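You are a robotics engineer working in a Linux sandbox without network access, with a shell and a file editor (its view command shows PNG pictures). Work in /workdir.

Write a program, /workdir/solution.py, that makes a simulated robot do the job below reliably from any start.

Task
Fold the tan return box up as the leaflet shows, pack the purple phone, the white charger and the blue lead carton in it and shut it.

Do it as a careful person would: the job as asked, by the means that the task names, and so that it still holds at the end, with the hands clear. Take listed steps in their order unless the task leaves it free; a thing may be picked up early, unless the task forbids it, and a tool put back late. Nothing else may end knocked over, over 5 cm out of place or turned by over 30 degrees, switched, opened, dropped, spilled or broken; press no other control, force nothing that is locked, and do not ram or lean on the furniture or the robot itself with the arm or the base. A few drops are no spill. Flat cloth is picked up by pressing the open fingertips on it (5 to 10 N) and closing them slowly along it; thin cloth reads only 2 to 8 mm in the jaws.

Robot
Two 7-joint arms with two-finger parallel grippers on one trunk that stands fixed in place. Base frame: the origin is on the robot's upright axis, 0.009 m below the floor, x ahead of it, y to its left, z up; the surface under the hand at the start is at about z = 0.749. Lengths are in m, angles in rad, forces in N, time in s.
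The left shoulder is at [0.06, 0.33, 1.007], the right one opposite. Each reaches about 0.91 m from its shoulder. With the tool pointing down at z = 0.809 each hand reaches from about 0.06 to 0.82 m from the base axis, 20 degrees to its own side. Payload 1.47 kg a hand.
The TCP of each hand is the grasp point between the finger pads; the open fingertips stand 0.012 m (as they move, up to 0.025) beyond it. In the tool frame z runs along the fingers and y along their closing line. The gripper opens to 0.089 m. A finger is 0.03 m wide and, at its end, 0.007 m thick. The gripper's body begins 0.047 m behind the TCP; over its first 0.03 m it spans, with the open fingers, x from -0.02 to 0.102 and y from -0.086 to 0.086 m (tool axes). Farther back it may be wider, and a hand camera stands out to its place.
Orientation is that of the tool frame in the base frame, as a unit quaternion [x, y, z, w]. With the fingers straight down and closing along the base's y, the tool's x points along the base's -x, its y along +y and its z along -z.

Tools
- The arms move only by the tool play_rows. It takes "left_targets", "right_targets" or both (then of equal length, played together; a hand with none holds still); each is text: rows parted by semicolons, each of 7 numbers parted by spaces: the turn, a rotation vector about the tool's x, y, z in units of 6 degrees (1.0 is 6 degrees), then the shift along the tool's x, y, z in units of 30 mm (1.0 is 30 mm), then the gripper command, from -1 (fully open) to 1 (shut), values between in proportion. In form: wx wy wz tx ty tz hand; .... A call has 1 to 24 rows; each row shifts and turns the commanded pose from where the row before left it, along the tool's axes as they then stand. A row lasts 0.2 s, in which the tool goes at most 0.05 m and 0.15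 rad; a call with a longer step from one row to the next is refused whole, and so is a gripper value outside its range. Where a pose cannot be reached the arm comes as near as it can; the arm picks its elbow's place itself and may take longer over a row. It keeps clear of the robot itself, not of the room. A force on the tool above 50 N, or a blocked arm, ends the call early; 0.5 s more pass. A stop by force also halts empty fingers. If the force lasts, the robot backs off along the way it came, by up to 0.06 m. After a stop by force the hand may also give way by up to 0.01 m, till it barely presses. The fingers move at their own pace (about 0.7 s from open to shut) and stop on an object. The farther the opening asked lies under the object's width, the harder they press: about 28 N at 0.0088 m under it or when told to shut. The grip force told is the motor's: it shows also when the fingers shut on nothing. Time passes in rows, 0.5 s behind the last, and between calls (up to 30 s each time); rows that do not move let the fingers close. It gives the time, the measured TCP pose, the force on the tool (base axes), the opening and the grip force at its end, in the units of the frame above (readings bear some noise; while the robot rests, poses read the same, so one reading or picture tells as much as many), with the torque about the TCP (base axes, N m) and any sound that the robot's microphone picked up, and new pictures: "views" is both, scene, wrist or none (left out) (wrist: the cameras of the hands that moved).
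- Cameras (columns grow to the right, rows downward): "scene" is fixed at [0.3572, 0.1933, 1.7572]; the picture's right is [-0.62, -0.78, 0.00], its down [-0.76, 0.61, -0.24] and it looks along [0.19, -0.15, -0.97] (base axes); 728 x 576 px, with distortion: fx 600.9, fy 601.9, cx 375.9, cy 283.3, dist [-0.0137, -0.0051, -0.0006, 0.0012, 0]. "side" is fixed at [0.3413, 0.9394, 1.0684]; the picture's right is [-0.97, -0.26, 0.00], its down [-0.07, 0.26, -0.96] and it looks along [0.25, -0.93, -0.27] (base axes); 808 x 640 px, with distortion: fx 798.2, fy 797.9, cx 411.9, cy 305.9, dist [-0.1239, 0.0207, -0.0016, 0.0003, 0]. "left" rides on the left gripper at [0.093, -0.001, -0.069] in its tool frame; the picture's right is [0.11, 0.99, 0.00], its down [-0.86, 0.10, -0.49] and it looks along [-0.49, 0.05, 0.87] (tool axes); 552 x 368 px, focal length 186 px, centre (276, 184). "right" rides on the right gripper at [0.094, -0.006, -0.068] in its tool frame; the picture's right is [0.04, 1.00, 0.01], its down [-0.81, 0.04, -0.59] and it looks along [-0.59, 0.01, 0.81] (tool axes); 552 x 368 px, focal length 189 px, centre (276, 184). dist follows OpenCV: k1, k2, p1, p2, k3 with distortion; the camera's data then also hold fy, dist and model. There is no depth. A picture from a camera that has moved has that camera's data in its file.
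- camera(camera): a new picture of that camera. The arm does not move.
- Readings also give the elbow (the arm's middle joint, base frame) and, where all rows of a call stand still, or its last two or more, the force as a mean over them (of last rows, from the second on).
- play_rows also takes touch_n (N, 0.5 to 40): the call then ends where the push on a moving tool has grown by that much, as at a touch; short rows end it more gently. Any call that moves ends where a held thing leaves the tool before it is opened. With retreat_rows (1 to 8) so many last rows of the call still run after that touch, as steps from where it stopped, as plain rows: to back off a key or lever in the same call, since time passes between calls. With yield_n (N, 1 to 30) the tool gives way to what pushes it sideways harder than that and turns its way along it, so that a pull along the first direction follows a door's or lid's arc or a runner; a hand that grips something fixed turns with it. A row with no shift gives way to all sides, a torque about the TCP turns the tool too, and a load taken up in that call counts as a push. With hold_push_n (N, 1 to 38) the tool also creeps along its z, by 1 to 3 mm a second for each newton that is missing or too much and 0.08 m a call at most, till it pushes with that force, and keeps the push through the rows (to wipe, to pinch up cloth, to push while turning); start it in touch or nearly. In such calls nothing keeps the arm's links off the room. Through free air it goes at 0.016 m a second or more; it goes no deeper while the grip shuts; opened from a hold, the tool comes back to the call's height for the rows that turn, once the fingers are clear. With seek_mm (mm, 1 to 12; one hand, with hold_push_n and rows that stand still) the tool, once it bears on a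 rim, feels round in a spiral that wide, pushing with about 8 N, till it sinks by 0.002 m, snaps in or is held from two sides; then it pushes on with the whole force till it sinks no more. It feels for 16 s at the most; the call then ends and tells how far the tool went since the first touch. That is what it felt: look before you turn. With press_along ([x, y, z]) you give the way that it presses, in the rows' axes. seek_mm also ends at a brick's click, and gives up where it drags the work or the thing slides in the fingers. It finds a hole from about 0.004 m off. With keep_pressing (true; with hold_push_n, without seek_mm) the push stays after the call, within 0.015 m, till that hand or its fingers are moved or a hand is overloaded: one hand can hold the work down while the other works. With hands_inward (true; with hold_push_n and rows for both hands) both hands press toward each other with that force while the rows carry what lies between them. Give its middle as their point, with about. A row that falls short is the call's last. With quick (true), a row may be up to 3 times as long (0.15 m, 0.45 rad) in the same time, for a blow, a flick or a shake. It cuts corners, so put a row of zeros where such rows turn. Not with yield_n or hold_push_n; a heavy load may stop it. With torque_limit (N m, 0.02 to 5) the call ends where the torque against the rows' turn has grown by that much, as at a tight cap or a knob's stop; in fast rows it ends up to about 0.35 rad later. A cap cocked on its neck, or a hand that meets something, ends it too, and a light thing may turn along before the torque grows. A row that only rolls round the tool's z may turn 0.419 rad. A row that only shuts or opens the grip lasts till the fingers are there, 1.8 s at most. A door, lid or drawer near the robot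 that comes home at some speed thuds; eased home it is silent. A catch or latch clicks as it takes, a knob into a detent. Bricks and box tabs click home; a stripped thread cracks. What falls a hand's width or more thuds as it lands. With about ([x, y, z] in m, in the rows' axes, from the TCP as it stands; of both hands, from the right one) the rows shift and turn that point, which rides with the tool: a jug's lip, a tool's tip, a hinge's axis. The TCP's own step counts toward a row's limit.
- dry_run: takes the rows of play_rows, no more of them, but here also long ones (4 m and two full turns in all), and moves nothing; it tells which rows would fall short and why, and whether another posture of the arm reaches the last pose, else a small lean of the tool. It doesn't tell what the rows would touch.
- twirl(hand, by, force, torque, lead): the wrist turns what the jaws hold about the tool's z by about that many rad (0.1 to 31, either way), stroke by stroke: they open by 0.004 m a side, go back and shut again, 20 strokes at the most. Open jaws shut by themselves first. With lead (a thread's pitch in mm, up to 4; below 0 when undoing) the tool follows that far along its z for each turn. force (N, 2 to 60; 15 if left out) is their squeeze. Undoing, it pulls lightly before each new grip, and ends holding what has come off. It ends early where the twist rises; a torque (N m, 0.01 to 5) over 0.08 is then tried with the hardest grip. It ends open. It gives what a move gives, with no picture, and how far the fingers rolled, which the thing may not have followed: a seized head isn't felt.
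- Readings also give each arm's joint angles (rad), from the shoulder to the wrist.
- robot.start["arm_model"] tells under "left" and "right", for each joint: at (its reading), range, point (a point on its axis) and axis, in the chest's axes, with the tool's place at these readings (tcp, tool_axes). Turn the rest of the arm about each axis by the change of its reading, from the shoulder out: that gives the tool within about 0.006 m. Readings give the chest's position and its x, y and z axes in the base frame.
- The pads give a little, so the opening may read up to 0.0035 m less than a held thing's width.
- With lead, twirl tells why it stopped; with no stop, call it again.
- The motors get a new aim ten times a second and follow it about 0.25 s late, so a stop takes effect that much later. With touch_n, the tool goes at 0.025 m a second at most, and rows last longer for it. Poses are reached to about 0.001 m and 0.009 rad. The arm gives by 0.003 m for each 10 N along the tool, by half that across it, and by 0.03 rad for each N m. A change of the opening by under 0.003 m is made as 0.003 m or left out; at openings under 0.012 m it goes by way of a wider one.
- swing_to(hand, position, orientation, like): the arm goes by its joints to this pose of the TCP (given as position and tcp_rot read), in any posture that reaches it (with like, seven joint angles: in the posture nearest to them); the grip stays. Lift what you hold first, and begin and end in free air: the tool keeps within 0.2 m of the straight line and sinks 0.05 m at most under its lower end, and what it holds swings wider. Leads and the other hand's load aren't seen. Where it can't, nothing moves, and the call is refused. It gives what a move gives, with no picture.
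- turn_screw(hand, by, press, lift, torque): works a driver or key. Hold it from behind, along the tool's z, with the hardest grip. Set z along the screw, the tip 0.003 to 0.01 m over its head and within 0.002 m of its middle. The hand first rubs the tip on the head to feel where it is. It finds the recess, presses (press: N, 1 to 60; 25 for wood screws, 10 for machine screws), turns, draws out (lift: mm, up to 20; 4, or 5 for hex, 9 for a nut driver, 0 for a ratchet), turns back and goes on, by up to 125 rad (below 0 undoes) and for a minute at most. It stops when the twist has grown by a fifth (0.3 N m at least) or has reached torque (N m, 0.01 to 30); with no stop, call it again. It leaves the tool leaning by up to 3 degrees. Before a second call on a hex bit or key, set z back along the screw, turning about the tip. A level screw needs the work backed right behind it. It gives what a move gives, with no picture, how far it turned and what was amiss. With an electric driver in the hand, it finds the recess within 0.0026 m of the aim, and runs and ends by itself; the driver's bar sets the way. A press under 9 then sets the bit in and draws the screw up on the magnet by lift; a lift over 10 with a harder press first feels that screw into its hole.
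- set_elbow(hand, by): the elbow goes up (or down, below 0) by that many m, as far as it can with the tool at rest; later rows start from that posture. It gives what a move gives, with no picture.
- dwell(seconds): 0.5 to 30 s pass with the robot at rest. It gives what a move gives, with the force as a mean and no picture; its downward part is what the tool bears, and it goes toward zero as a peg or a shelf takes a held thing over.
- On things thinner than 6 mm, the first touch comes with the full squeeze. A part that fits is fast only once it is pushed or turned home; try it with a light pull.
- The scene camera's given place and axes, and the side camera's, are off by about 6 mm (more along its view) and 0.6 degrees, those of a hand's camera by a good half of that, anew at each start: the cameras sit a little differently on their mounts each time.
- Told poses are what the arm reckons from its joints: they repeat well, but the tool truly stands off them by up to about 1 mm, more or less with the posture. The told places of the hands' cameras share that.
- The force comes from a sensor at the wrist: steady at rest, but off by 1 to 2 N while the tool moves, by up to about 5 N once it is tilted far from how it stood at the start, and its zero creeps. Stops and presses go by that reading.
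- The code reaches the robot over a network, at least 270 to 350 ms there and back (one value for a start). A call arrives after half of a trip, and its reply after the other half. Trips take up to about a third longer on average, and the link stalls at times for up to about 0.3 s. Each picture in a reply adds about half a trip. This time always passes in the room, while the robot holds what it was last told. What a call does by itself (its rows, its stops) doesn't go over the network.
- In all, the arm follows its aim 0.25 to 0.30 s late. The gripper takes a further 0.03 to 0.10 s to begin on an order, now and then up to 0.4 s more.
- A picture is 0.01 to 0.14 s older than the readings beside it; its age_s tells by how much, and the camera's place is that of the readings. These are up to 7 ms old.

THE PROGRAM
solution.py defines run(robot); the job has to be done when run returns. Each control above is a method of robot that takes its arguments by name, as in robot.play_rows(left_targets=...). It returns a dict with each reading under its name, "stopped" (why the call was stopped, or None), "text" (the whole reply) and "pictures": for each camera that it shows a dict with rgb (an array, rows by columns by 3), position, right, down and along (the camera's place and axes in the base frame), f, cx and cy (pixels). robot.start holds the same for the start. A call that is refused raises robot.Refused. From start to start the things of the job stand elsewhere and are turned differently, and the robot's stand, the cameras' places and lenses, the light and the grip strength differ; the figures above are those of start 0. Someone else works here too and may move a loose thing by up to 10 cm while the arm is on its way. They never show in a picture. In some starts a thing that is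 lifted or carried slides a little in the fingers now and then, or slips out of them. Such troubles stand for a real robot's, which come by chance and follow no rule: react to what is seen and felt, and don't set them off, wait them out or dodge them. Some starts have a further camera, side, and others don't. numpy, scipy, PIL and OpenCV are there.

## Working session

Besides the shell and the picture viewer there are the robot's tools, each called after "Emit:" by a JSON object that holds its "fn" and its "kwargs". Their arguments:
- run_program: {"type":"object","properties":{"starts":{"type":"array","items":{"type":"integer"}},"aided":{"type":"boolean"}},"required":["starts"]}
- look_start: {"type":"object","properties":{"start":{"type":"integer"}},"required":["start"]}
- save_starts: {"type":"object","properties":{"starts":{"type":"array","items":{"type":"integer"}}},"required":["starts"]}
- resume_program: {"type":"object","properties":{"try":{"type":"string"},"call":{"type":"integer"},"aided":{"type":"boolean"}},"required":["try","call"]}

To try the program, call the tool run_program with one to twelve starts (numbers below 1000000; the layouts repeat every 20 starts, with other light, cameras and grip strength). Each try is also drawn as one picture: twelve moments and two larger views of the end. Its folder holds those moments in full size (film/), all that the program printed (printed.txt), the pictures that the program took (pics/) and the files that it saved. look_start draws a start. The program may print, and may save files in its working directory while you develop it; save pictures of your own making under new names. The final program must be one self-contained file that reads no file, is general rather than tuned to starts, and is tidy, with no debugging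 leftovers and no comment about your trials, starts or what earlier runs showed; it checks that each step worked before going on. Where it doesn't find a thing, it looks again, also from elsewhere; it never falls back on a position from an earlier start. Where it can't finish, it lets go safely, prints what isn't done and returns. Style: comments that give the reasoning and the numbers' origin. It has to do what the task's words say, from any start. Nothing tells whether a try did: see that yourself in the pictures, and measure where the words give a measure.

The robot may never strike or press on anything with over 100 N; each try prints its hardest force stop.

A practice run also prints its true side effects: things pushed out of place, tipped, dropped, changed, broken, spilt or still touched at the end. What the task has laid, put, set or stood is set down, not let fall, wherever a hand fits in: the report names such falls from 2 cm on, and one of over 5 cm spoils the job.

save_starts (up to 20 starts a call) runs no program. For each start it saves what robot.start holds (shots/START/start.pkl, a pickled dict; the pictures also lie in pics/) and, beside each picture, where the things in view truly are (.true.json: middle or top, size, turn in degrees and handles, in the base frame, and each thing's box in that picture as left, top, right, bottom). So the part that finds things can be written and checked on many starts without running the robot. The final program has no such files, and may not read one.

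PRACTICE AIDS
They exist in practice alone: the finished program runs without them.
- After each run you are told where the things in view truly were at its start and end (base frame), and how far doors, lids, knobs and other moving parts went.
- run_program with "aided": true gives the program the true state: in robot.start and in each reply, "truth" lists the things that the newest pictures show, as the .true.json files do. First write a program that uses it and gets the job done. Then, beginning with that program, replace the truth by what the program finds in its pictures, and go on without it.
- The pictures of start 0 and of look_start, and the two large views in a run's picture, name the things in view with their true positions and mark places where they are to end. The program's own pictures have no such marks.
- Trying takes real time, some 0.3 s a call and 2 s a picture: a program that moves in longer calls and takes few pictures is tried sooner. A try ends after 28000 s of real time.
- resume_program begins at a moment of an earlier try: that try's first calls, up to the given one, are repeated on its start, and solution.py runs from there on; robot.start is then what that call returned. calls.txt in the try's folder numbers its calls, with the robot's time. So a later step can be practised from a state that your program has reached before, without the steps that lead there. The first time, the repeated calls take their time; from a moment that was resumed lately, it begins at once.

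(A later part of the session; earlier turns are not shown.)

```bash
cd /workdir && cat src/4_arms.py
```

```text
# ---------------------------------------------------------------- the arms

PAD = 6.5           # a fingertip's thickness
HALF_FINGER = 15    # half a finger's width
OPEN = 88.8         # the widest opening
SHOULDERS = {LEFT: vec(60, 330, 1007), RIGHT: vec(60, -330, 1007)}


def beyond(gap):
    """How far the fingertips stand beyond the TCP; they swing on 55 mm links."""
    return np.sqrt(55 ** 2 - (gap / 2 - 9.2) ** 2) - 29.4


class Way:
    """A waypoint: the tool's point `at` (tool axes, from the middle between the
    fingertips) lies at `point` and pushes with the force `push`.  The fingers
    stand `gap` apart and are told to close `squeeze` more.  The hand comes by
    at most `step` a row."""

    def __init__(self, point, axes, gap=0, at=(0, 0, 0), step=40, push=(0, 0, 0), squeeze=0):
        self.point, self.axes, self.step, self.push = vec(*point), axes, step, vec(*push)
        self.at, self.opening = vec(*at) + beyond(gap) * Z, gap - squeeze


class Arms:
    """Plays waypoints that are given in `frame`."""

    def __init__(self, robot):
        self.robot, self.reading, self.frame = robot, robot.start, Frame()
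        self.model = robot.start['arm_model']
        # Rows go on from the commanded pose, which no reading tells, so it is kept here.
        self.aim = {hand: self.pose(hand) for hand in HANDS}
        self.opening = {hand: self.gap(hand) for hand in HANDS}
        self.height_error = dict.fromkeys(HANDS, 0.)
        self.clicks = 0

    def pose(self, hand):
        return (1000 * vec(*self.reading[hand + '_position']),
                Rotation.from_quat(self.reading[hand + '_tcp_rot']).as_matrix())

    def gap(self, hand):
        return 1000 * self.reading[hand + '_finger_gap']

    def grip_force(self, hand):
        return self.reading[hand + '_gripper_force']

    def force(self, hand):
        return vec(*self.reading[hand + '_wrist_force']) @ self.frame.axes

    def tip(self, hand, at=(0, 0, 0)):
        position, axes = self.pose(hand)
        return self.frame.from_base(position + axes @ (at + beyond(self.gap(hand)) * Z)) - self.height_error[hand] * Z

    def here(self, hand, shift=(0, 0, 0), opening=None, step=40, relaxed=False):
        """A waypoint off the commanded pose or, relaxed, off the measured one."""
        position, axes = self.pose(hand) if relaxed else self.aim[hand]
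        opening = self.opening[hand] if opening is None else opening
        point = self.frame.from_base(position) - self.height_error[hand] * Z + shift
        return Way(point, self.frame.axes.T @ axes, opening, -beyond(opening) * Z, step)

    def give(self, hand, axes, at, force):
        """How far the tool shifts and turns under a force at its point `at`.

        The stiffnesses (N m/rad of joints, trunk and tool, N/m along and across
        the tool) come from presses on a table.  The shift is kept to 25 mm, as
        an arm that lags its aim by more counts as blocked.
        """
        model, spin, shift, joints = self.model[hand], np.eye(3), np.zeros(3), []
        for axis, point, angle in zip(model['axis'], model['point'],
                                      np.subtract(self.reading[hand + '_joint angles'], model['at'])):
            axis, point = spin @ axis, spin @ point + shift
            step = turn(np.degrees(angle) * axis)
            spin, shift = step @ spin, step @ (shift - point) + point
            joints.append((axis, point))
        tcp = spin @ model['tcp'] + shift
        jacobian = np.array([np.r_[np.cross(axis, tcp - point), axis]
                             for axis, point in joints + [(axis, -Z) for axis in (X, Y, Z)]])
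        load = np.r_[force, np.cross(axes @ at / 1000, force)]
        along = axes[:, 2] * (axes[:, 2] @ force)
        bend = (jacobian @ load / vec(1540, 1210, 915, 645, 430, 720, 230, 10700, 10700, 4870)) @ jacobian
        bend += np.r_[along / 3990 + (force - along) / 11090, load[3:] / 31.3]
        bend *= .025 / max(norm(bend[:3]), .025)
        return 1000 * bend[:3], np.degrees(bend[3:])

    def target(self, hand, way):
        """The TCP's pose to command for a waypoint."""
        axes = self.frame.axes @ way.axes
        shift, twist = self.give(hand, axes, way.at, self.frame.axes @ way.push)
        position = self.frame.to_base(way.point) + self.height_error[hand] * Z - axes @ way.at
        return position + shift, turn(twist) @ axes

    def slack(self, hand, ways):
        """The reach that is left at the farthest waypoint.  Upper arm and forearm
        span 649; the wrist sits 247 behind the TCP and 76 to the side."""
        def left_over(position, axes):
            arm = position - 247 * axes[:, 2] - SHOULDERS[hand]
            along = arm @ axes[:, 2]
            return 649 - np.hypot(along, norm(arm - along * axes[:, 2]) - 76)
        return min(left_over(*self.target(hand, way)) for way in ways)

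    def leaning(self, hand, camera, point):
        """Tool axes for work near a point, leant toward the shoulder as far as reach asks."""
        home = azimuth(self.frame.from_base(SHOULDERS[hand]) - point)
        for lean in range(0, 41, 4):
            if self.slack(hand, [Way(point, tool(camera, lean, home))]) > 25:
                break
        return tool(camera, lean, home)

    @staticmethod
    def split(hand, axes):
        """The camera's azimuth, in the range that the last joint allows, and the lean."""
        lean = np.degrees(np.arccos(min(-axes[2, 2], 1))) * heading(azimuth(-axes[:, 2]) + 90)
        middle = 330 if hand == LEFT else 30
        return middle + wrap(azimuth(turn(-lean) @ axes[:, 0]) - middle), lean

    def steps(self, hand, start, goal, opening, at=np.zeros(3), step=30):
        """Poses from start to goal, within a row's limits of 50 mm and 8.6 degrees."""
        (camera_a, lean_a), (camera_b, lean_b) = self.split(hand, start[1]), self.split(hand, goal[1])
        a, b = start[0] + start[1] @ at, goal[0] + goal[1] @ at
        count = max(1, int(np.ceil(max(norm(b - a) / step, abs(camera_b - camera_a) / 7.6,
                                       norm(lean_b - lean_a) / 7.5) - 1e-6)))
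        while True:
            poses = []
            for k in np.arange(1, count + 1) / count:
                axes = turn(lean_a + k * (lean_b - lean_a)) @ tool(camera_a + k * (camera_b - camera_a))
                poses.append((a + k * (b - a) - axes @ at, axes, opening))
            if all(norm(q[0] - p[0]) < 48 and norm(turn_vector(p[1].T @ q[1])) < 8.4
                   for p, q in zip([start] + poses, poses)):
                return poses
            count += 1

    def move(self, hand, *ways, **options):
        return self.move_both({hand: ways}, **options)

    def move_both(self, ways, **options):
        """Go through each hand's waypoints; True if a touch ended the move."""
        paths = {}
        for hand in ways:
            path = [self.aim[hand]]
            for way in ways[hand]:
                path += self.steps(hand, path[-1], self.target(hand, way), way.opening, way.at, way.step)
            paths[hand] = path[1:]
        return self.play(paths, **options)

    def rows(self, hand, path):
        rows = []
        for position, axes, opening in path:
            last_position, last_axes = self.aim[hand]
            numbers = (*turn_vector(last_axes.T @ axes) / 6, *(position - last_position) @ last_axes / 30,
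                       np.clip(1 - 2 * opening / OPEN, -1, 1))
            rows.append(' '.join(f'{n:.5f}' for n in numbers))
            self.aim[hand], self.opening[hand] = (position, axes), opening
        return ';'.join(rows)

    def play(self, paths, carrying=False, **options):
        while count := max(map(len, paths.values())):
            paths = {hand: path + path[-1:] * (count - len(path)) for hand, path in paths.items()}
            self.call('play_rows', **{hand + '_targets': self.rows(hand, path[:24]) for hand, path in paths.items()},
                      **options)
            stop, aimed = self.reading['stopped'], self.aim
            short = re.search(r'.*out of reach.*', self.reading['text'])
            if not stop and not short:
                paths = {hand: path[24:] for hand, path in paths.items()}
                continue
            # A stop makes the measured poses the commanded ones, and so ends any press.
            self.aim = {hand: self.pose(hand) if stop or hand in paths else aimed[hand] for hand in HANDS}
            if stop and 'touch_n' in options and 'as much as was asked' in stop:
                return True
            if short or carrying or 'left the tool' not in stop:
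                raise Trouble(stop or short[0])
            # Card that slides off a spread finger reads like a lost load; go on from there.
            row = re.search(r'row (\d+)', stop)
            done = min(int(row[1]) if row else 24, count - 1)
            paths = {hand: paths[hand][done:] if hand in paths else [(*aimed[hand], self.opening[hand])]
                     for hand in HANDS}
            paths = {hand: self.steps(hand, self.aim[hand], path[0], path[0][2]) + path[1:]
                     for hand, path in paths.items()}
        return False

    def call(self, control, **arguments):
        try:
            self.reading = getattr(self.robot, control)(**arguments)
        except self.robot.Refused as refusal:
            raise Trouble(f'{control} was refused: {refusal}') from refusal
        self.clicks += sum(line.count('click') for line in self.reading['text'].splitlines() if 'heard' in line)

    def wait(self, seconds):
        self.call('dwell', seconds=seconds)

    def set_grip(self, hand, opening):
        self.move(hand, self.here(hand, opening=opening))

    def settle(self, hand):
        """For a hand in free air: drop an error in the kept aim."""
        if norm(self.pose(hand)[0] - self.aim[hand][0]) > 1.8:
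            self.aim[hand] = self.pose(hand)

    def swing(self, hand, way):
        """Go to a waypoint with the elbow up, clear of the wall and of the other arm."""
        position, axes = self.target(hand, way)
        sign, out = (-1 if hand == LEFT else 1), azimuth(position - SHOULDERS[hand])
        roll = np.radians(wrap(out - self.split(hand, axes)[0]))
        self.call('swing_to', hand=hand, position=list(position / 1000),
                  orientation=list(Rotation.from_matrix(axes).as_quat()),
                  like=[sign * np.radians(out), .5, 0, 1.5, 0, 1.1, sign * roll])
        self.aim[hand] = position, axes
        self.settle(hand)
        if self.reading['stopped']:
            raise Trouble(self.reading['stopped'])
```

```bash
cd /workdir && cat src/5_fold.py
```

```text
# ---------------------------------------------------------------- folding

class Crease:
    """Where a panel is worked: a point of its crease, and the panel's width from there."""

    def __init__(self, name, v, width):
        (u, _), self.out = PANELS[name][1:3]
        self.name, self.width = name, width
        self.pivot, self.outward = vec(u, v, CARD / 2), heading(self.out)

    def along(self, angle):
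        return self.outward * cos(angle) + Z * sin(angle)

    def onward(self, angle):
        return Z * cos(angle) - self.outward * sin(angle)

    def point(self, angle, short=0):
        """On the face that is pushed, `short` of the free edge."""
        return self.pivot + (self.width - short) * self.along(angle) - CARD / 2 * self.onward(angle)


def front_point(wall, top, inner, out, off=0):
    """A point `out` along the inner wall, `off` its outer face, when the front's
    three creases are bent so; and the way that a push on that face goes."""
    def along(angle):
        return vec(0, -cos(angle), sin(angle))
    total = wall + top + inner
    onward = along(total + 90)
    return (vec(0, -74.1, CARD / 2) + 38.1 * along(wall) + 6.7 * along(wall + top) + out * along(total)
            - (CARD / 2 + off) * onward), onward


def lid_point(wall, slope, out):
    """A point on the lid's outer face, with the back wall and the lid at these slopes."""
    return (vec(0, 74.1, CARD / 2) + 38 * vec(0, cos(wall), sin(wall)) + out * vec(0, cos(slope), sin(slope))
            + CARD / 2 * vec(0, sin(slope), -cos(slope)))


def clearance(frame, zones, board):
    """How far the board keeps off zones (half width, least v, greatest v) of a frame."""
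    rim = frame.from_base(np.concatenate([np.linspace(a, b, 30) for a, b in zip(board, np.roll(board, 1, 0))]))
    return min(np.max([abs(rim[:, 0]) - half, low - rim[:, 1], rim[:, 1] - high], 0).min()
               for half, low, high in zones)


class Folder:
    """Finds the box and folds it.  `arms.frame` is the box's frame as last seen."""

    def __init__(self, robot):
        self.robot, self.arms = robot, Arms(robot)
        self.casts = {name: colour_cast(picture['rgb']) for name, picture in robot.start['pictures'].items()}
        self.mounts = {}
        self.angles = {}
        self.unsure = set()
        self.holding = None
        self.place = self.board = None

    # ------------------------------------------------------------ looking

    def view(self, camera):
        picture = self.robot.camera(camera=camera)['pictures'][camera]
        return View(picture, self.casts[camera], self.mounts.get(camera, np.zeros(6)))

    def look(self):
        """Measure the box's place anew."""
        raise NotImplementedError

    def measure(self, *names):
        raise NotImplementedError

    def aside(self, hand):
        """A waypoint on the hand's own side from which its camera sees the box."""
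        point = vec(-20, 270, 170) if hand == LEFT else vec(-20, -190, 170)
        return Way(point, self.arms.leaning(hand, 0, point), 30)

    def hover(self, hand, u, v, camera, gap=0, height=100):
        self.arms.move(hand, Way((u, v, height), self.arms.leaning(hand, camera, vec(u, v, height)), gap))
        self.arms.settle(hand)

    # ------------------------------------------------------------ placing the blank

    def survey(self):
        """Find the blank, the table's edge and the board, and choose where to work."""
        arms = self.arms
        arms.move_both({hand: [arms.here(hand, max(1000 - arms.pose(hand)[0][2], 0) * Z)] for hand in HANDS})
        box = search_box([self.view(camera) for camera in (*HANDS, 'scene')], Frame(570, 50, 745), {}, 350)
        arms.frame = Frame(*np.clip(box.origin, (450, -150, 0), (600, 220, 999)))
        # The hands turn their cameras round by the inner side, so they part first.
        arms.move(LEFT, arms.here(LEFT, (0, 220 - arms.tip(LEFT)[1], 0)))
        arms.swing(RIGHT, Way((0, -220, 240), tool(0), OPEN))
        arms.swing(LEFT, Way((0, 120, 240), tool(0), OPEN))
        views = [self.view(hand) for hand in HANDS]
        box = fit_box(views[:1], search_box(views, box, {}, 150), {}, reach=20, free_z=True)
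        if box is None:
            raise Trouble("the flat box wasn't found")
        edge, self.board = find_table_edge(views, box), find_board(views, box)
        if edge is None or self.board is None:
            raise Trouble("the table's edge or the board wasn't found")
        arms.frame = box
        # Both hands reach all creases when the box lies square to the table, some
        # 470 ahead.  Its bottom stays on the table, the hands stay within the
        # stretch that the blank has left free, and its front keeps off the board.
        free = edge.from_base(box.to_base(plane(vec(-119, 119), vec(-119, 240))))[..., 0].max()
        for y in np.arange(min(40, box.origin[1] + 180), 330, 5):
            rim = edge.moved(v=(y - edge.to_base(130 * X)[1]) / cos(edge.yaw))
            self.place = rim.moved(np.clip(470 - rim.origin[0], 100, max(135, free - 185)))
            if clearance(self.place, [(150, -170, 300), (45, -222, 0)], self.board) > 0:
                break

    def feel(self, hand, v, gap):
        """Set the fingertips on the flat card and give the height at which they bear."""
        arms = self.arms
        arms.move(hand, Way((0, v, 60), tool(0), gap), Way((0, v, 20), tool(0), gap, step=20))
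        free = arms.force(hand)[2]
        if not arms.move(hand, Way((0, v, -20), tool(0), gap, step=3), touch_n=4):
            raise Trouble("the fingers didn't meet the card")
        height = arms.tip(hand)[2]
        arms.move(hand, Way((0, v, height), tool(0), gap, push=-8 * Z))
        if arms.force(hand)[2] - free < 3:
            raise Trouble("the fingers don't bear on the card")
        return arms.tip(hand)[2]

    def slide(self):
        """Slide the box to its place under the left hand's spread fingertips."""
        arms, v, gap = self.arms, (0 if self.angles else 50), (60 if self.angles else 80)
        self.let_go()
        for _ in range(4):
            arms.move_both({LEFT: [Way((0, v + 40, 150), tool(0), gap)],
                            RIGHT: [Way(arms.frame.from_base(self.place.to_base((0, -330, 200))),
                                        tool(self.place.yaw - arms.frame.yaw), 30)]})
            arms.settle(LEFT)
            self.look()
            goal, yaw = arms.frame.from_base(self.place.to_base(v * Y)) * (1, 1, 0), self.place.yaw - arms.frame.yaw
            if norm(goal - v * Y) < 10 and abs(yaw) < 3:
                return
            height = self.feel(LEFT, v, gap)
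            if not self.mounts:
                arms.frame, height = arms.frame.moved(z=height - CARD), CARD
            path = self.slide_path(v * Y, goal, yaw)
            arms.move(LEFT, *[Way(point + height * Z, tool(spin), gap, step=15, push=-12 * Z) for point, spin in path],
                      *[Way(goal + (height + up) * Z, tool(yaw), gap, step=step) for up, step in ((3, 4), (70, 40))])
            arms.frame = Frame(*self.place.origin[:2], arms.frame.origin[2], self.place.yaw)
        raise Trouble("the box doesn't slide to its place")

    def slide_path(self, start, goal, yaw):
        """Places and turns on the way, bowed away from the board as little as keeps off it."""
        frame = self.arms.frame
        zones = [(96, -76, 280)] if self.angles.get('inner wall') else [(132, -120, 240), (90, -158, 280)]
        away = heading(azimuth(start - frame.from_base(self.board.mean(0))))

        def path(bow):
            return [(start + k * (goal - start) + bow * min(k, 1 - k, .1) * 10 * away, yaw * ramp(k, .1, .9))
                    for k in np.linspace(0, 1, 11)]

        def room(bow):
            return min(clearance(frame.moved(*point, spin).moved(*-start), zones, self.board)
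                       for point, spin in path(bow)[1:])
        return path(max(range(0, 70, 10), key=lambda bow: min(room(bow), 12)))

    def calibrate(self):
        """Feel the table with each hand and find how the hand cameras sit."""
        arms, views, heights = self.arms, {}, {}
        for hand, other, side in ((LEFT, RIGHT, 1), (RIGHT, LEFT, -1)):
            arms.move(other, Way((-20, 50 - 340 * side, 200), tool(0), 30))
            views[hand] = []
            for camera, v, height in ((-90, -20, 130), (0, 50, 160), (90, 110, 130)):
                self.hover(hand, 0, 30 + side * v, side * camera, OPEN, height)
                views[hand].append(self.view(hand))
                if camera == 0:
                    heights[hand] = self.feel(hand, 30 + side * 80, 44)
                    arms.move(hand, arms.here(hand, 10 * Z, step=5, relaxed=True), arms.here(hand, 70 * Z))
        arms.frame = arms.frame.moved(z=heights[LEFT] - CARD)
        arms.height_error[RIGHT] += heights[RIGHT] - heights[LEFT]
        self.mounts, arms.frame = calibrate(views, arms.frame)

    # ------------------------------------------------------------ holding down

    def hold(self, hand, v, lean=35, z=CARD, camera=0, force=34):
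        """Pin the card at v with shut fingers, the wrist leant out of the other hand's way."""
        arms, other = self.arms, RIGHT if hand == LEFT else LEFT
        if self.holding == (hand, v):
            return
        self.let_go()
        axes = tool(camera, lean, 90 if hand == LEFT else -90)
        corner = vec(HALF_FINGER, 5, 0) * np.sign(-axes[2].round(3))
        arms.move_both({other: [self.aside(other)],
                        hand: [arms.here(hand)] * 2 + [Way((0, v, 85), axes, at=corner)]})
        arms.settle(hand)
        self.look()
        free = arms.force(hand)[2]
        arms.move(hand, Way((0, v, 60), axes, at=corner), Way((0, v, z + 5), axes, at=corner, step=30),
                  Way((0, v, z), axes, at=corner, step=3), Way((0, v, z), axes, at=corner, step=4, push=-force * Z))
        self.holding = hand, v
        if arms.force(hand)[2] - free < force / 3:
            raise Trouble("the holding hand doesn't bear on the box")

    def let_go(self):
        if self.holding:
            arms, (hand, _), self.holding = self.arms, self.holding, None
            arms.move(hand, *[arms.here(hand, up * Z, step=step, relaxed=True) for up, step in ((0, 6), (6, 6), (85, 40))])

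    # ------------------------------------------------------------ single creases

    def pinch(self, crease, camera):
        """Start a panel that lies flat on the table; True if its edge came up.

        One fingertip presses the card down inside the crease, the other stands on
        the table and closes on the cut edge.  Rocking the hand on the first lifts
        that edge by friction, and after a wait it stays up by some 10 degrees.
        """
        arms, out, rise = self.arms, crease.outward, 19
        side = np.sign(tool(camera)[:, 1] @ out)

        def way(z, gap, squeeze=0, press=26, up=0, off=0, step=40, inward=0, on_both=False):
            angle = np.degrees(np.arcsin(z / crease.width))
            edge = crease.point(angle) * (1, 1, 0) + (z + up) * Z + off * out
            axes = tool(camera, np.degrees(np.arcsin((CARD - z) / (gap + 5))) + .3 * (z == 0), crease.out)
            y = 0 if on_both else -gap / 2 - 5
            return Way(edge + side * (y - gap / 2) * axes[:, 1], axes, gap, (0, side * y, 0), step,
                       -press * Z - inward * out, squeeze)

        arms.move(LEFT, way(0, 80, press=0, up=60, off=4), way(0, 80, press=0, up=6, off=4, step=30),
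                  way(0, 80, press=0, off=4, step=3), way(0, 80, press=10, off=4, step=3, on_both=True))
        arms.set_grip(LEFT, 70)
        arms.move(LEFT, way(1.2, 76.5, 6.5),
                  *[way(rise * part, 73 - 3.3 * k, 6.3, inward=3) for k, part in enumerate((.25, .55, .8, 1))])
        arms.wait(3)
        held = arms.grip_force(LEFT) > 6
        arms.move(LEFT, way(.65 * rise, 65, 5, 20), way(.4 * rise, 67, 3, 10), way(5, 76, press=0, off=4),
                  way(0, 80, press=0, up=8, off=5))
        return held

    def bend(self, crease, camera, to):
        """Bend a flat panel to `to`: pinch it up, then take its edge round with a finger's pad."""
        arms = self.arms
        side = np.sign(tool(camera)[:, 1] @ crease.outward)

        def pad(point, lean, step=10, push=(0, 0, 0)):
            return Way(point, tool(camera, lean, crease.out), 44, (0, 22 * side, 0), step, push)

        self.hover(LEFT, *crease.point(0, 36)[:2], camera, 80)
        self.look()
        self.unsure.add(crease.name)
        self.pinch(crease, camera)
        arms.move(LEFT, pad(crease.point(0, -5) + 8 * Z, 8), pad(crease.point(0, -5) + Z, 8, 4))
        # While the panel is low, only friction lifts its edge, so the pad also pushes toward the crease.
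        arms.move(LEFT, *[pad(crease.point(angle) + min(8, crease.width * sin(angle) - 1)
                              * tool(camera, lean, crease.out)[:, 2], lean,
                              push=onward * crease.onward(angle) - inward * crease.along(angle))
                          for angle, lean, inward, onward in ((10, 8, 7, 0), (17, 8, 7, 3), (26, 10, 6, 4.5),
                                                              (38, 10, 3, 4.5), (52, 8, 0, 4.5), (66, 6, 0, 4.5),
                                                              (80, 3, 0, 4.5))],
                  *[pad(crease.point(angle, 8), 0, push=5 * crease.onward(angle))
                    for angle in np.linspace(95, to, 2 + (to > 110))])
        arms.wait(1)
        loaded = arms.force(LEFT)
        arms.move(LEFT, *[pad(crease.point(angle, 8), 0) for angle in np.linspace(to - 10, .45 * to, 6)],
                  pad(crease.point(.45 * to, 8) + 50 * Z, 0, 20))
        if norm(loaded - arms.force(LEFT)) < 1.5:
            raise Trouble(f"the {crease.name} didn't come up")
        self.angles[crease.name] = .52 * to

    def overbend(self, hand, crease, camera, start, stages):
        """Push a raised panel on with shut fingers through (angle, force) stages, let
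        the crease take its set, and ease it back to upright."""
        arms = self.arms
        axes = tool(camera)
        if arms.slack(hand, [Way(crease.point(start) + 15 * crease.outward, axes)]) < 10:
            axes = tool(camera, 15, camera)
        corner = (0, -PAD * np.sign(axes[:, 1] @ crease.outward), 0)

        def way(angle, force=0, off=0, up=0, step=10):
            point = crease.point(angle, 6) if angle > 90 else crease.point(angle) - 6 * Z
            return Way(point + off * crease.outward + up * Z, axes, 0, corner, step, force * crease.onward(angle))

        arms.move(hand, *[way(start, off=8, up=40, step=40)] * 2, way(start, off=8, step=14), way(start), way(90, 3),
                  *[way(angle, force) for angle, force in stages])
        arms.wait(2)
        arms.move(hand, *[way(angle) for angle in np.arange(stages[-1][0] - 8, 90, -16)], way(86), way(86, off=6),
                  way(86, off=6, up=40, step=20))
        self.angles[crease.name] = 90

    def ear(self, hand, side, end):
        """Sweep an ear of a standing side inward with shut fingers, far enough to stay at 90."""
        su, sv = SIDES[side], 1 if end == 'back' else -1
        axes = self.arms.leaning(hand, 90 * sv, vec(su * 150, sv * 118, 40))

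        def way(angle, off=0, up=0, step=10):
            along, outer = vec(-su * sin(angle), sv * cos(angle), 0), vec(su * cos(angle), sv * sin(angle), 0)
            # The fingers' corner keeps 33 from the crease; nearer, it would bend the side instead.
            to_middle = vec(su * PAD * np.clip((90 - angle) / 20, -1, 1), sv * 14, 0)
            return Way(vec(su * 97, sv * 70.8, 28 + up) + 33 * along + (CARD / 2 + off) * outer + to_middle,
                       axes, at=(0, 0, -10), step=step)

        self.arms.move(hand, *[way(0, 46, 48, 40)] * 2, way(0, 46, 0, 20))
        self.arms.move(hand, way(0, step=16), *[way(angle, step=12) for angle in np.linspace(19, 155, 8)])
        self.arms.wait(2.5)
        self.arms.move(hand, way(120), way(90, 3), way(90, 3, 48, 20))
        self.angles[f'{side} {end} ear'] = 90

    # ------------------------------------------------------------ the leaflet's steps

    def fold_side(self, side):
        crease = Crease(side + ' side', 30, 38)
        self.hold(RIGHT, -45)
        self.bend(crease, 90, 120)
        self.overbend(LEFT, crease, 90, 55, ((110, 5), (138, 8), (161, 15)))
        self.hover(LEFT, 0, 60, 90)
        self.measure(crease.name)

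    def fold_back_ears(self):
        self.hold(RIGHT, -45)
        for side in SIDES:
            self.ear(LEFT, side, 'back')
        self.hover(LEFT, 0, 60, 90)
        self.measure('right back ear', 'left back ear')

    def fold_front_ears(self):
        self.hold(LEFT, 50)
        self.hover(RIGHT, 0, -70, -90)
        self.look()
        for side in SIDES:
            self.ear(RIGHT, side, 'front')
            # Folding the ears pulls a side outward a little; a short hold rights it.
            self.overbend(RIGHT, Crease(side + ' side', -45, 38), -90, 75, ((92, 3),))
        self.hover(RIGHT, 0, -60, -90)
        self.measure('right front ear', 'left front ear', 'right side', 'left side')

    def raise_front(self):
        """Hook the front's free edge, bring the wall up and crease it over the ears."""
        arms = self.arms

        def pad(point, lean, step=10, push=(0, 0, 0)):
            return Way(point, tool(0, lean, -90), 44, (0, 22, 0), step, push)

        def edge(wall, rest):
            return front_point(wall, rest / 2, rest / 2, 36.3)

        self.hover(RIGHT, 0, -135, 0, 44)
        self.look()
        self.unsure |= {'front wall', 'wall top', 'inner wall'}
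        arms.move(RIGHT, pad((0, -161, 60), 2, 40), pad((0, -161, 6), 2, 30), pad((0, -161, 0), 2, 3, -3 * Z))
        # The pad pushes on the cut edge hard enough for friction to lift it.
        arms.move(RIGHT, pad((0, -155.2, 0), 2, 3, -3 * Z), *[pad((0, -155.2, 0), 2, 3, (0, 12, -3))] * 3,
                  *[pad(edge(wall, rest)[0], lean, push=force * vec(0, cos(wall), -sin(wall)))
                    for wall, rest, lean, force in ((1, 1, 2, 10), (3, 6, 3, 10), (4, 14, 5, 10), (5, 24, 7, 9),
                                                    (6, 34, 8, 8), (10, 42, 8, 7), (18, 45, 8, 6), (28, 45, 8, 6))])
        arms.wait(2)
        # Now that the edge stays off the table, the pad takes it again, deeper.
        arms.move(RIGHT, pad(edge(25, 10)[0], 8), pad(front_point(14, 0, 0, 40)[0], 8), pad((0, -158, 8), 8))
        ways = []
        for wall, rest, lean, force in ((16, 10, 10, 3), (28, 16, 12, 3), (42, 16, 10, 2), (56, 16, 6, 0)):
            point, onward = edge(wall, rest)
            ways.append(pad(point + 12 * tool(0, lean, -90)[:, 2], lean, push=2.5 * onward + force * Y))
        for *creases, force in ((70, 8, 8, 2.5), (82, 8, 8, 2.5), (91, 15, 9, 6), (91, 35, 10, 6), (91, 55, 10, 6)):
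            point, onward = front_point(*creases, 24)
            ways.append(pad(point, 3, push=force * onward))
        arms.move(RIGHT, *ways)
        arms.wait(2)
        loaded = arms.force(RIGHT)
        back = [front_point(*creases, 24, off)[0]
                for *creases, off in ((88, 45, 5, 0), (75, 38, 3, 0), (60, 33, 0, 0), (48, 28, 0, 4))]
        arms.move(RIGHT, *[pad(point, 3) for point in back], pad(back[-1] + (0, -5, 30), 3, 30))
        if norm(loaded - arms.force(RIGHT)) < 2:
            raise Trouble("the front wall didn't come up")
        self.angles.update({'front wall': 50, 'wall top': 31})

    def roll_front(self):
        """Roll the inner wall over the ears with shut fingers, till its tabs meet the bottom."""
        arms = self.arms

        def way(wall, top, inner, out=30, force=0, lean=0, off=0, up=0, step=10):
            # Once the inner wall points downward, the fingertips' other edge bears on it.
            past = wall + top + inner > 180 + lean
            point, onward = front_point(wall, top, inner, out - 2 * PAD * past, off)
            return Way(point + up * Z, tool(0, lean, -90), 0, (0, PAD if past else -PAD, 0), step,
                       force * onward - 2 * past * Z)

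        arms.move(RIGHT, *[way(48, 28, 0, off=10, up=22)] * 3, way(48, 28, 0, off=10), way(48, 28, 0),
                  way(65, 35, 4, force=2), way(80, 42, 6, force=3), way(91, 50, 8, force=5), way(91, 70, 10, 33, 6))
        arms.move(RIGHT, *[way(91, top, inner, out, 7.5, lean, step=4) for top, inner, out, lean in
                           ((92, 12, 37, 0), (97, 30, 38, 0), (97, 48, 39, 0), (96, 62, 39, -6))])
        arms.wait(2)
        arms.move(RIGHT, *[Way((0, v, z), tool(0), step=step) for v, z, step in
                           ((-40, 25, 20), (-36, 40, 10), (-45, 65, 10), (-80, 80, 12), (-110, 80, 15))])
        self.angles.update({'front wall': 52, 'wall top': 57, 'inner wall': 32})

    def lock_front(self):
        """Straddle the rolled front, squeeze it together and press its tabs home."""
        arms = self.arms

        def pad(point, lean, gap, step=10, push=(0, 0, 0), squeeze=0):
            return Way(point, tool(0, lean, -90), gap, (0, gap / 2, 0), step, push, squeeze)

        wall = Crease('front wall', -74.1, 38.1)
        # The outer pad stands the wall up; the leant hand keeps the other finger over the roll.
        arms.move(RIGHT, pad((0, -120, 70), 38, 0, 20), *[pad((0, -125, 60), 38, 60, 20)] * 2,
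                  pad(wall.point(40, 4) - 4 * wall.onward(40), 38, 60, 15),
                  *[pad(wall.point(angle, 6), 38, 60, push=3 * wall.onward(angle)) for angle in (55, 72, 89)])
        arms.move(RIGHT, *[pad(wall.point(89, 6), 38, gap, push=4 * Y) for gap in (52, 44, 38, 34, 34)],
                  pad(wall.point(89, 6), 0, 34, push=(0, 4, -4)))
        arms.move(RIGHT, *[pad((0, -77, z), 0, 34, 3, -8 * Z) for z in (22, 4, 4)], pad((0, -76, 5), 0, 34))
        for opening, gap in ((26, 31), (18, 23), (12, 17), (0, 10)):
            arms.move(RIGHT, *[pad((0, -75.5, 5), 0, gap, squeeze=gap - opening)] * 2)
        squeezed = arms.gap(RIGHT)
        arms.set_grip(RIGHT, 24)
        arms.move(RIGHT, Way((0, -70, 58), tool(0), 24, step=20))
        if squeezed > 13:
            raise Trouble("the front wall doesn't close up")
        arms.move(RIGHT, *[Way((0, -68, 55), tool(0))] * 2, Way((0, -68, 43), tool(0), step=5),
                  *[Way((0, -68, 41), tool(0), step=4, push=-22 * Z)] * 3)
        arms.move(RIGHT, Way((0, -68, 43), tool(0), step=4), Way((0, -68, 100), tool(0)))
        self.angles.update({'front wall': 89, 'wall top': 86, 'inner wall': 94})

    def fold_front(self):
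        self.hold(LEFT, 50)
        self.raise_front()
        self.measure('front wall')
        self.roll_front()
        self.measure('front wall')
        self.lock_front()
        self.measure('front wall')
        # The front no longer lies on the table, so the box may come nearer the right hand.
        self.place = self.place.moved(v=-np.clip(self.place.origin[1] - 10, 0, 90))

    def fold_wing(self, side):
        self.hold(RIGHT, 146, lean=42)
        self.bend(Crease(side + ' wing', 213, 29.5), 90, 108)
        self.overbend(LEFT, Crease(side + ' wing', 213, 29.5), 90, 55, ((138, 6), (165, 10)))
        self.hover(LEFT, 0, 213, 90)
        self.measure(side + ' wing')

    def fold_flap(self):
        """The flap is left springy: it presses on the front wall, and that holds the lid shut."""
        self.hold(RIGHT, 146, lean=42)
        self.hover(LEFT, 0, 280, 90, 44)
        self.hover(LEFT, 0, 280, 0, 44)
        self.bend(Crease('flap', 249.9, 29.7), 0, 108)

    def raise_back(self):
        """Stand the back wall up by the flap.  The hand pulls, so that the lid's own
        crease stays straight; then it bends the flap again and leaves the lid half open."""
        arms = self.arms

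        def way(slope, lean=0, gap=0, off=(0, 0, 0), pull=0, step=25):
            along = vec(0, cos(slope), sin(slope))
            return Way(vec(0, 74.1, CARD / 2) + 175.8 * along + off, tool(0, lean, -90), gap, (0, 0, 7), step,
                       pull * along)

        self.hold(RIGHT, -15, lean=24, force=22)
        self.hover(LEFT, 0, 240, 0, 44)
        self.look()
        arms.move(LEFT, way(0, gap=44, off=(0, 6, 45)), way(0, gap=44, off=(0, 6, 0), step=15),
                  *[way(0, gap=gap) for gap in (30, 18, 8)])
        arms.set_grip(LEFT, 0)
        if arms.gap(LEFT) < 1:
            raise Trouble("the fingers missed the flap")
        self.unsure.add('back wall')
        arms.move(LEFT, *[way(slope, pull=4) for slope in (0, 20, 35, 50, 65, 80, 90, 96)])
        arms.wait(2)
        arms.move(LEFT, *[way(slope, lean) for slope, lean in ((85, 0), (70, 0), (55, 10), (42, 25), (32, 42))])
        arms.wait(2)
        arms.move(LEFT, way(40, 25), way(48, 12))
        arms.wait(1.5)
        arms.set_grip(LEFT, 30)
        arms.move(LEFT, arms.here(LEFT, 45 * Z, step=25), Way((0, 260, 200), tool(0), 30))
        self.angles.update({'back wall': 43, 'flap': 50})
        self.measure('back wall')
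```

```bash
cd /workdir && cat src/9_dev.py src/e1.py && cat v p
```

```text
# ======================================================== dev
import pickle, sys, time
np.set_printoptions(precision=1,suppress=True,linewidth=200)
class Spy:
    def __init__(s,robot):
        s.r=robot; s.Refused=robot.Refused; s.T={}; s.k=0; s.n=BASE; s.pics=[]; s.f=open('trace.txt','w'); s.start=dict(robot.start); s.take(robot.start); s.job=None
    def take(s,o):
        s.k+=1
        for t in o.get('truth',[]) or []: s.T[t['name'].replace('tan return box ','').replace('tan return ','').replace('lid wing','wing').replace('lid flap','flap')]=dict(t,k=s.k)
    def where(s):
        f=sys._getframe(); o=[]
        while f:
            if f.f_code.co_name not in('where','call','play','move','move_both','run','w','line','<lambda>','set_grip','view','<listcomp>','attempt') and f.f_code.co_filename==Spy.where.__code__.co_filename: o.append(f.f_code.co_name)
            f=f.f_back
        return '<'.join(o[:3])
    def __getattr__(s,name):
        def w(**kw):
            o=getattr(s.r,name)(**kw); s.n+=1; s.take(o); j=s.job
            if j is None: return o
            if name=='camera':
                c=kw['camera']; p=dict(o['pictures'][c]); p['rgb']=cv2.imencode('.png',p['rgb'])[1]; a=j.arms
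                pickle.dump(dict(n=s.n,cam=c,pic=p,T=dict(s.T),k=s.k,where=s.where(),frame=(*a.frame.origin,a.frame.yaw),angles=dict(j.angles),unsure=set(j.unsure),mounts=j.mounts,cast=j.casts[c],poses={h:(*a.pose(h),a.gap(h)) for h in HANDS},board=j.board),open('views.pkl','ab'))
            else: j.arms.reading=o; s.line(name,o,kw)
            return o
        return w
    def line(s,name,o,kw):
        a=s.job.arms; ab=lambda n:''.join(w[0] for w in n.split()).upper() if n!='lid' else 'LID'; f=lambda v:','.join('%.1f'%x for x in v)
        extra=[l for l in o['text'].split('\n') if not re.match(r'(time_s|left_|right_|chest|(left|right) joints allow|stops so far)',l)]
        b=s.T.get('box')
        print(f'[{s.n}] {o["time_s"]:.0f}s {s.where()}',*[f'{h[0].upper() if h+"_targets" in kw else h[0]}:{f(a.tip(h))} F{f(a.force(h))} g{a.gap(h):.1f}/{a.grip_force(h):.0f}' for h in HANDS],'|',
          ' '.join(f'{ab(n)}={t["now"]:.0f}' for n,t in sorted(s.T.items()) if 'now' in t and t['k']==s.k and abs(t['now']-s.__dict__.setdefault('last',{}).get(n,0))>1.5),'| box '+f(a.frame.from_base(vec(*b['centre'])*1000)[:2])+' %.0f'%(b['yaw']-a.frame.yaw) if b and b['k']==s.k else '',*[e[:150] for e in extra],file=s.f,flush=True)
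        for n,t in s.T.items():
            if 'now' in t and t['k']==s.k and abs(t['now']-s.last.get(n,0))>1.5: s.last[n]=t['now']
        pickle.dump((s.n,{k:v for k,v in o.items() if k not in('pictures','text')}),open('log.pkl','ab'))
def true_frame(T,z,k=None):
    b=T['box']; P=[(0,0)]; Q=[b['centre'][:2]]
    for n,q in (('back wall',(0,74.1)),('front wall',(0,-74.1)),('left side',(-94,0)),('right side',(94,0)),('lid',(0,112.1)),('flap',(0,249.9))):
        if n in T and T[n]['k']>=b['k']-1 and abs(T[n]['pivot'][2]-b['centre'][2])<.002: P.append(q); Q.append(T[n]['pivot'][:2])
    P=np.array(P)@[1,1j]; Q=np.array(Q)@[1000,1000j]; y=b['yaw']
    if len(P)>1: y+=np.clip(wrap(np.degrees(np.angle(((Q-Q.mean())*np.conj(P-P.mean())).sum()))-y),-.5,.5)
    c=Q.mean()-P.mean()*np.exp(1j*np.radians(y)); return Frame(c.real,c.imag,z,y)
def pack_state(j):
    fr=lambda f:f and (*f.origin,f.yaw); a=j.arms
    d={k:v for k,v in j.__dict__.items() if k not in('robot','arms','place') and not callable(v) and k not in NOSAVE}
    return dict(d=d,place=fr(j.place),frame=fr(a.frame),arms={k:v for k,v in a.__dict__.items() if k not in('robot','reading','frame')})
def dev_job(robot,cls):
    spy=Spy(robot)
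    if STATE:
        st=pickle.loads(STATE); spy.start=dict(spy.dwell(seconds=.5),pictures={},arm_model=None); j=cls(spy)
        j.__dict__.update(st['d']); j.arms.__dict__.update(st['arms']); j.arms.frame=Frame(*st['frame']); j.place=st['place'] and Frame(*st['place'])
    else: j=cls(spy)
    spy.job=j; return spy,j
def mark(spy,j,name):
    pickle.dump((name,spy.n,pickle.dumps(pack_state(j))),open('states.pkl','ab')); print('=====',name,file=spy.f)
NOSAVE=()
class Aided(Folder):
    def look(s):
        V=[s.view(h) for h in HANDS]; t=true_frame(s.robot.T,s.arms.frame.origin[2])
        skip=[n for n in PANELS if n in s.angles or n in s.unsure or 'ear' in n and s.angles or 'tab' in n and 'front wall' in s.angles]
        f=fit_box(V if s.mounts else V[:1],s.arms.frame,s.angles,skip) if 'back wall' not in s.angles else None
        print('   look',f and (t.from_base(f.origin)[:2],round(float(f.yaw-t.yaw),2)),file=s.robot.f); s.arms.frame=t
    def measure(s,*n): s.look()
    def items(s):
        s.let_go(); a=s.arms; c=a.frame.from_base(s.board.mean(0)); a.move(LEFT,s.aside(LEFT))
        for cam in (0,90,-60): s.hover(RIGHT,c[0]-20,c[1],cam,OPEN,130); s.view(RIGHT)
        a.move(RIGHT,s.aside(RIGHT)); s.view('scene')
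def run(robot):
    spy,j=dev_job(robot,Aided); on=not FROM
    for name,*args in (('survey',),('slide',),('calibrate',),('items',),('fold_side','right'),('fold_side','left'),('fold_back_ears',),('fold_front_ears',),('fold_front',),('slide',),('fold_wing','right'),('fold_wing','left'),('fold_flap',),('raise_back',)):
        tag=' '.join([name,*args]); on=on or tag==FROM
        if not on: continue
        mark(spy,j,tag)
        try: getattr(j,name)(*args)
        except Trouble as t: print('TROUBLE',tag,t); return
        if name=='calibrate': print('mounts',j.mounts,j.arms.height_error,j.arms.frame.origin,j.arms.frame.yaw,spy.T['box'])
#!/usr/bin/env python3
"v run pattern [cols] [scale] [x0 y0 x1 y1]"
import sys,glob,cv2,numpy as np,re
a=sys.argv
d=sorted(glob.glob('/workdir/runs/*/'))[-1] if a[1]=='-' else glob.glob(f'/workdir/runs/{int(a[1]):03d}_*/')[0]
f=[x for x in sorted(glob.glob(d+'pics/*.png')+glob.glob(d+'*.png')+glob.glob(d+'film/*.png')) if re.search(a[2],x[len(d):]) and '/000_' not in x]
cols=int(a[3]) if len(a)>3 else 3; sc=float(a[4]) if len(a)>4 else 1
ims=[]
for x in f:
    im=cv2.imread(x)
    if len(a)>5: x0,y0,x1,y1=map(int,a[5:9]); im=im[y0:y1,x0:x1]
    im=(255*(im/255.)**.75).astype(np.uint8)
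    im=cv2.resize(im,None,fx=sc,fy=sc,interpolation=cv2.INTER_CUBIC if sc>1 else cv2.INTER_AREA); cv2.putText(im,x.split('/')[-1][:-4],(3,14),0,.5,(0,255,0),1); ims.append(im)
h=max(i.shape[0] for i in ims); w=max(i.shape[1] for i in ims); cols=min(cols,len(ims))
o=np.zeros((h*-(-len(ims)//cols),w*cols,3),np.uint8)
for k,i in enumerate(ims): o[k//cols*h:k//cols*h+i.shape[0],k%cols*w:k%cols*w+i.shape[1]]=i
cv2.imwrite('/workdir/dev/a.png',o); print(len(f),o.shape)
#!/bin/bash
cd /workdir; d=$(ls -d runs/*/ | tail -${1:-1} | head -1); echo $d; cut -c1-220 ${d}printed.txt | grep -v '^ *$'
```

```bash
cd /workdir && wc runs/052_start4/trace.txt && grep -n "look\|==\|measure" runs/052_start4/trace.txt | cut -c1-220 | head -60
```

```text
   97  1322 11427 runs/052_start4/trace.txt
1:===== survey
6:===== slide
8:   look (array([0.8, 2.2]), -0.1)
14:   look None
15:===== calibrate
32:===== items
38:===== fold_side right
40:   look (array([-0.9,  0.7]), 0.09)
43:   look (array([-0.4, -0.7]), 0.02)
57:   look (array([-0.3, -1.3]), -0.14)
58:===== fold_side left
60:   look (array([-0.8,  0.1]), 0.29)
74:   look (array([-0.6, -1.9]), -0.03)
75:===== fold_back_ears
85:   look (array([-0.3, -0.9]), -0.01)
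86:===== fold_front_ears
89:   look (array([-1.5, -0.3]), 0.19)
92:   look (array([-0.7,  0.5]), -0.06)
```

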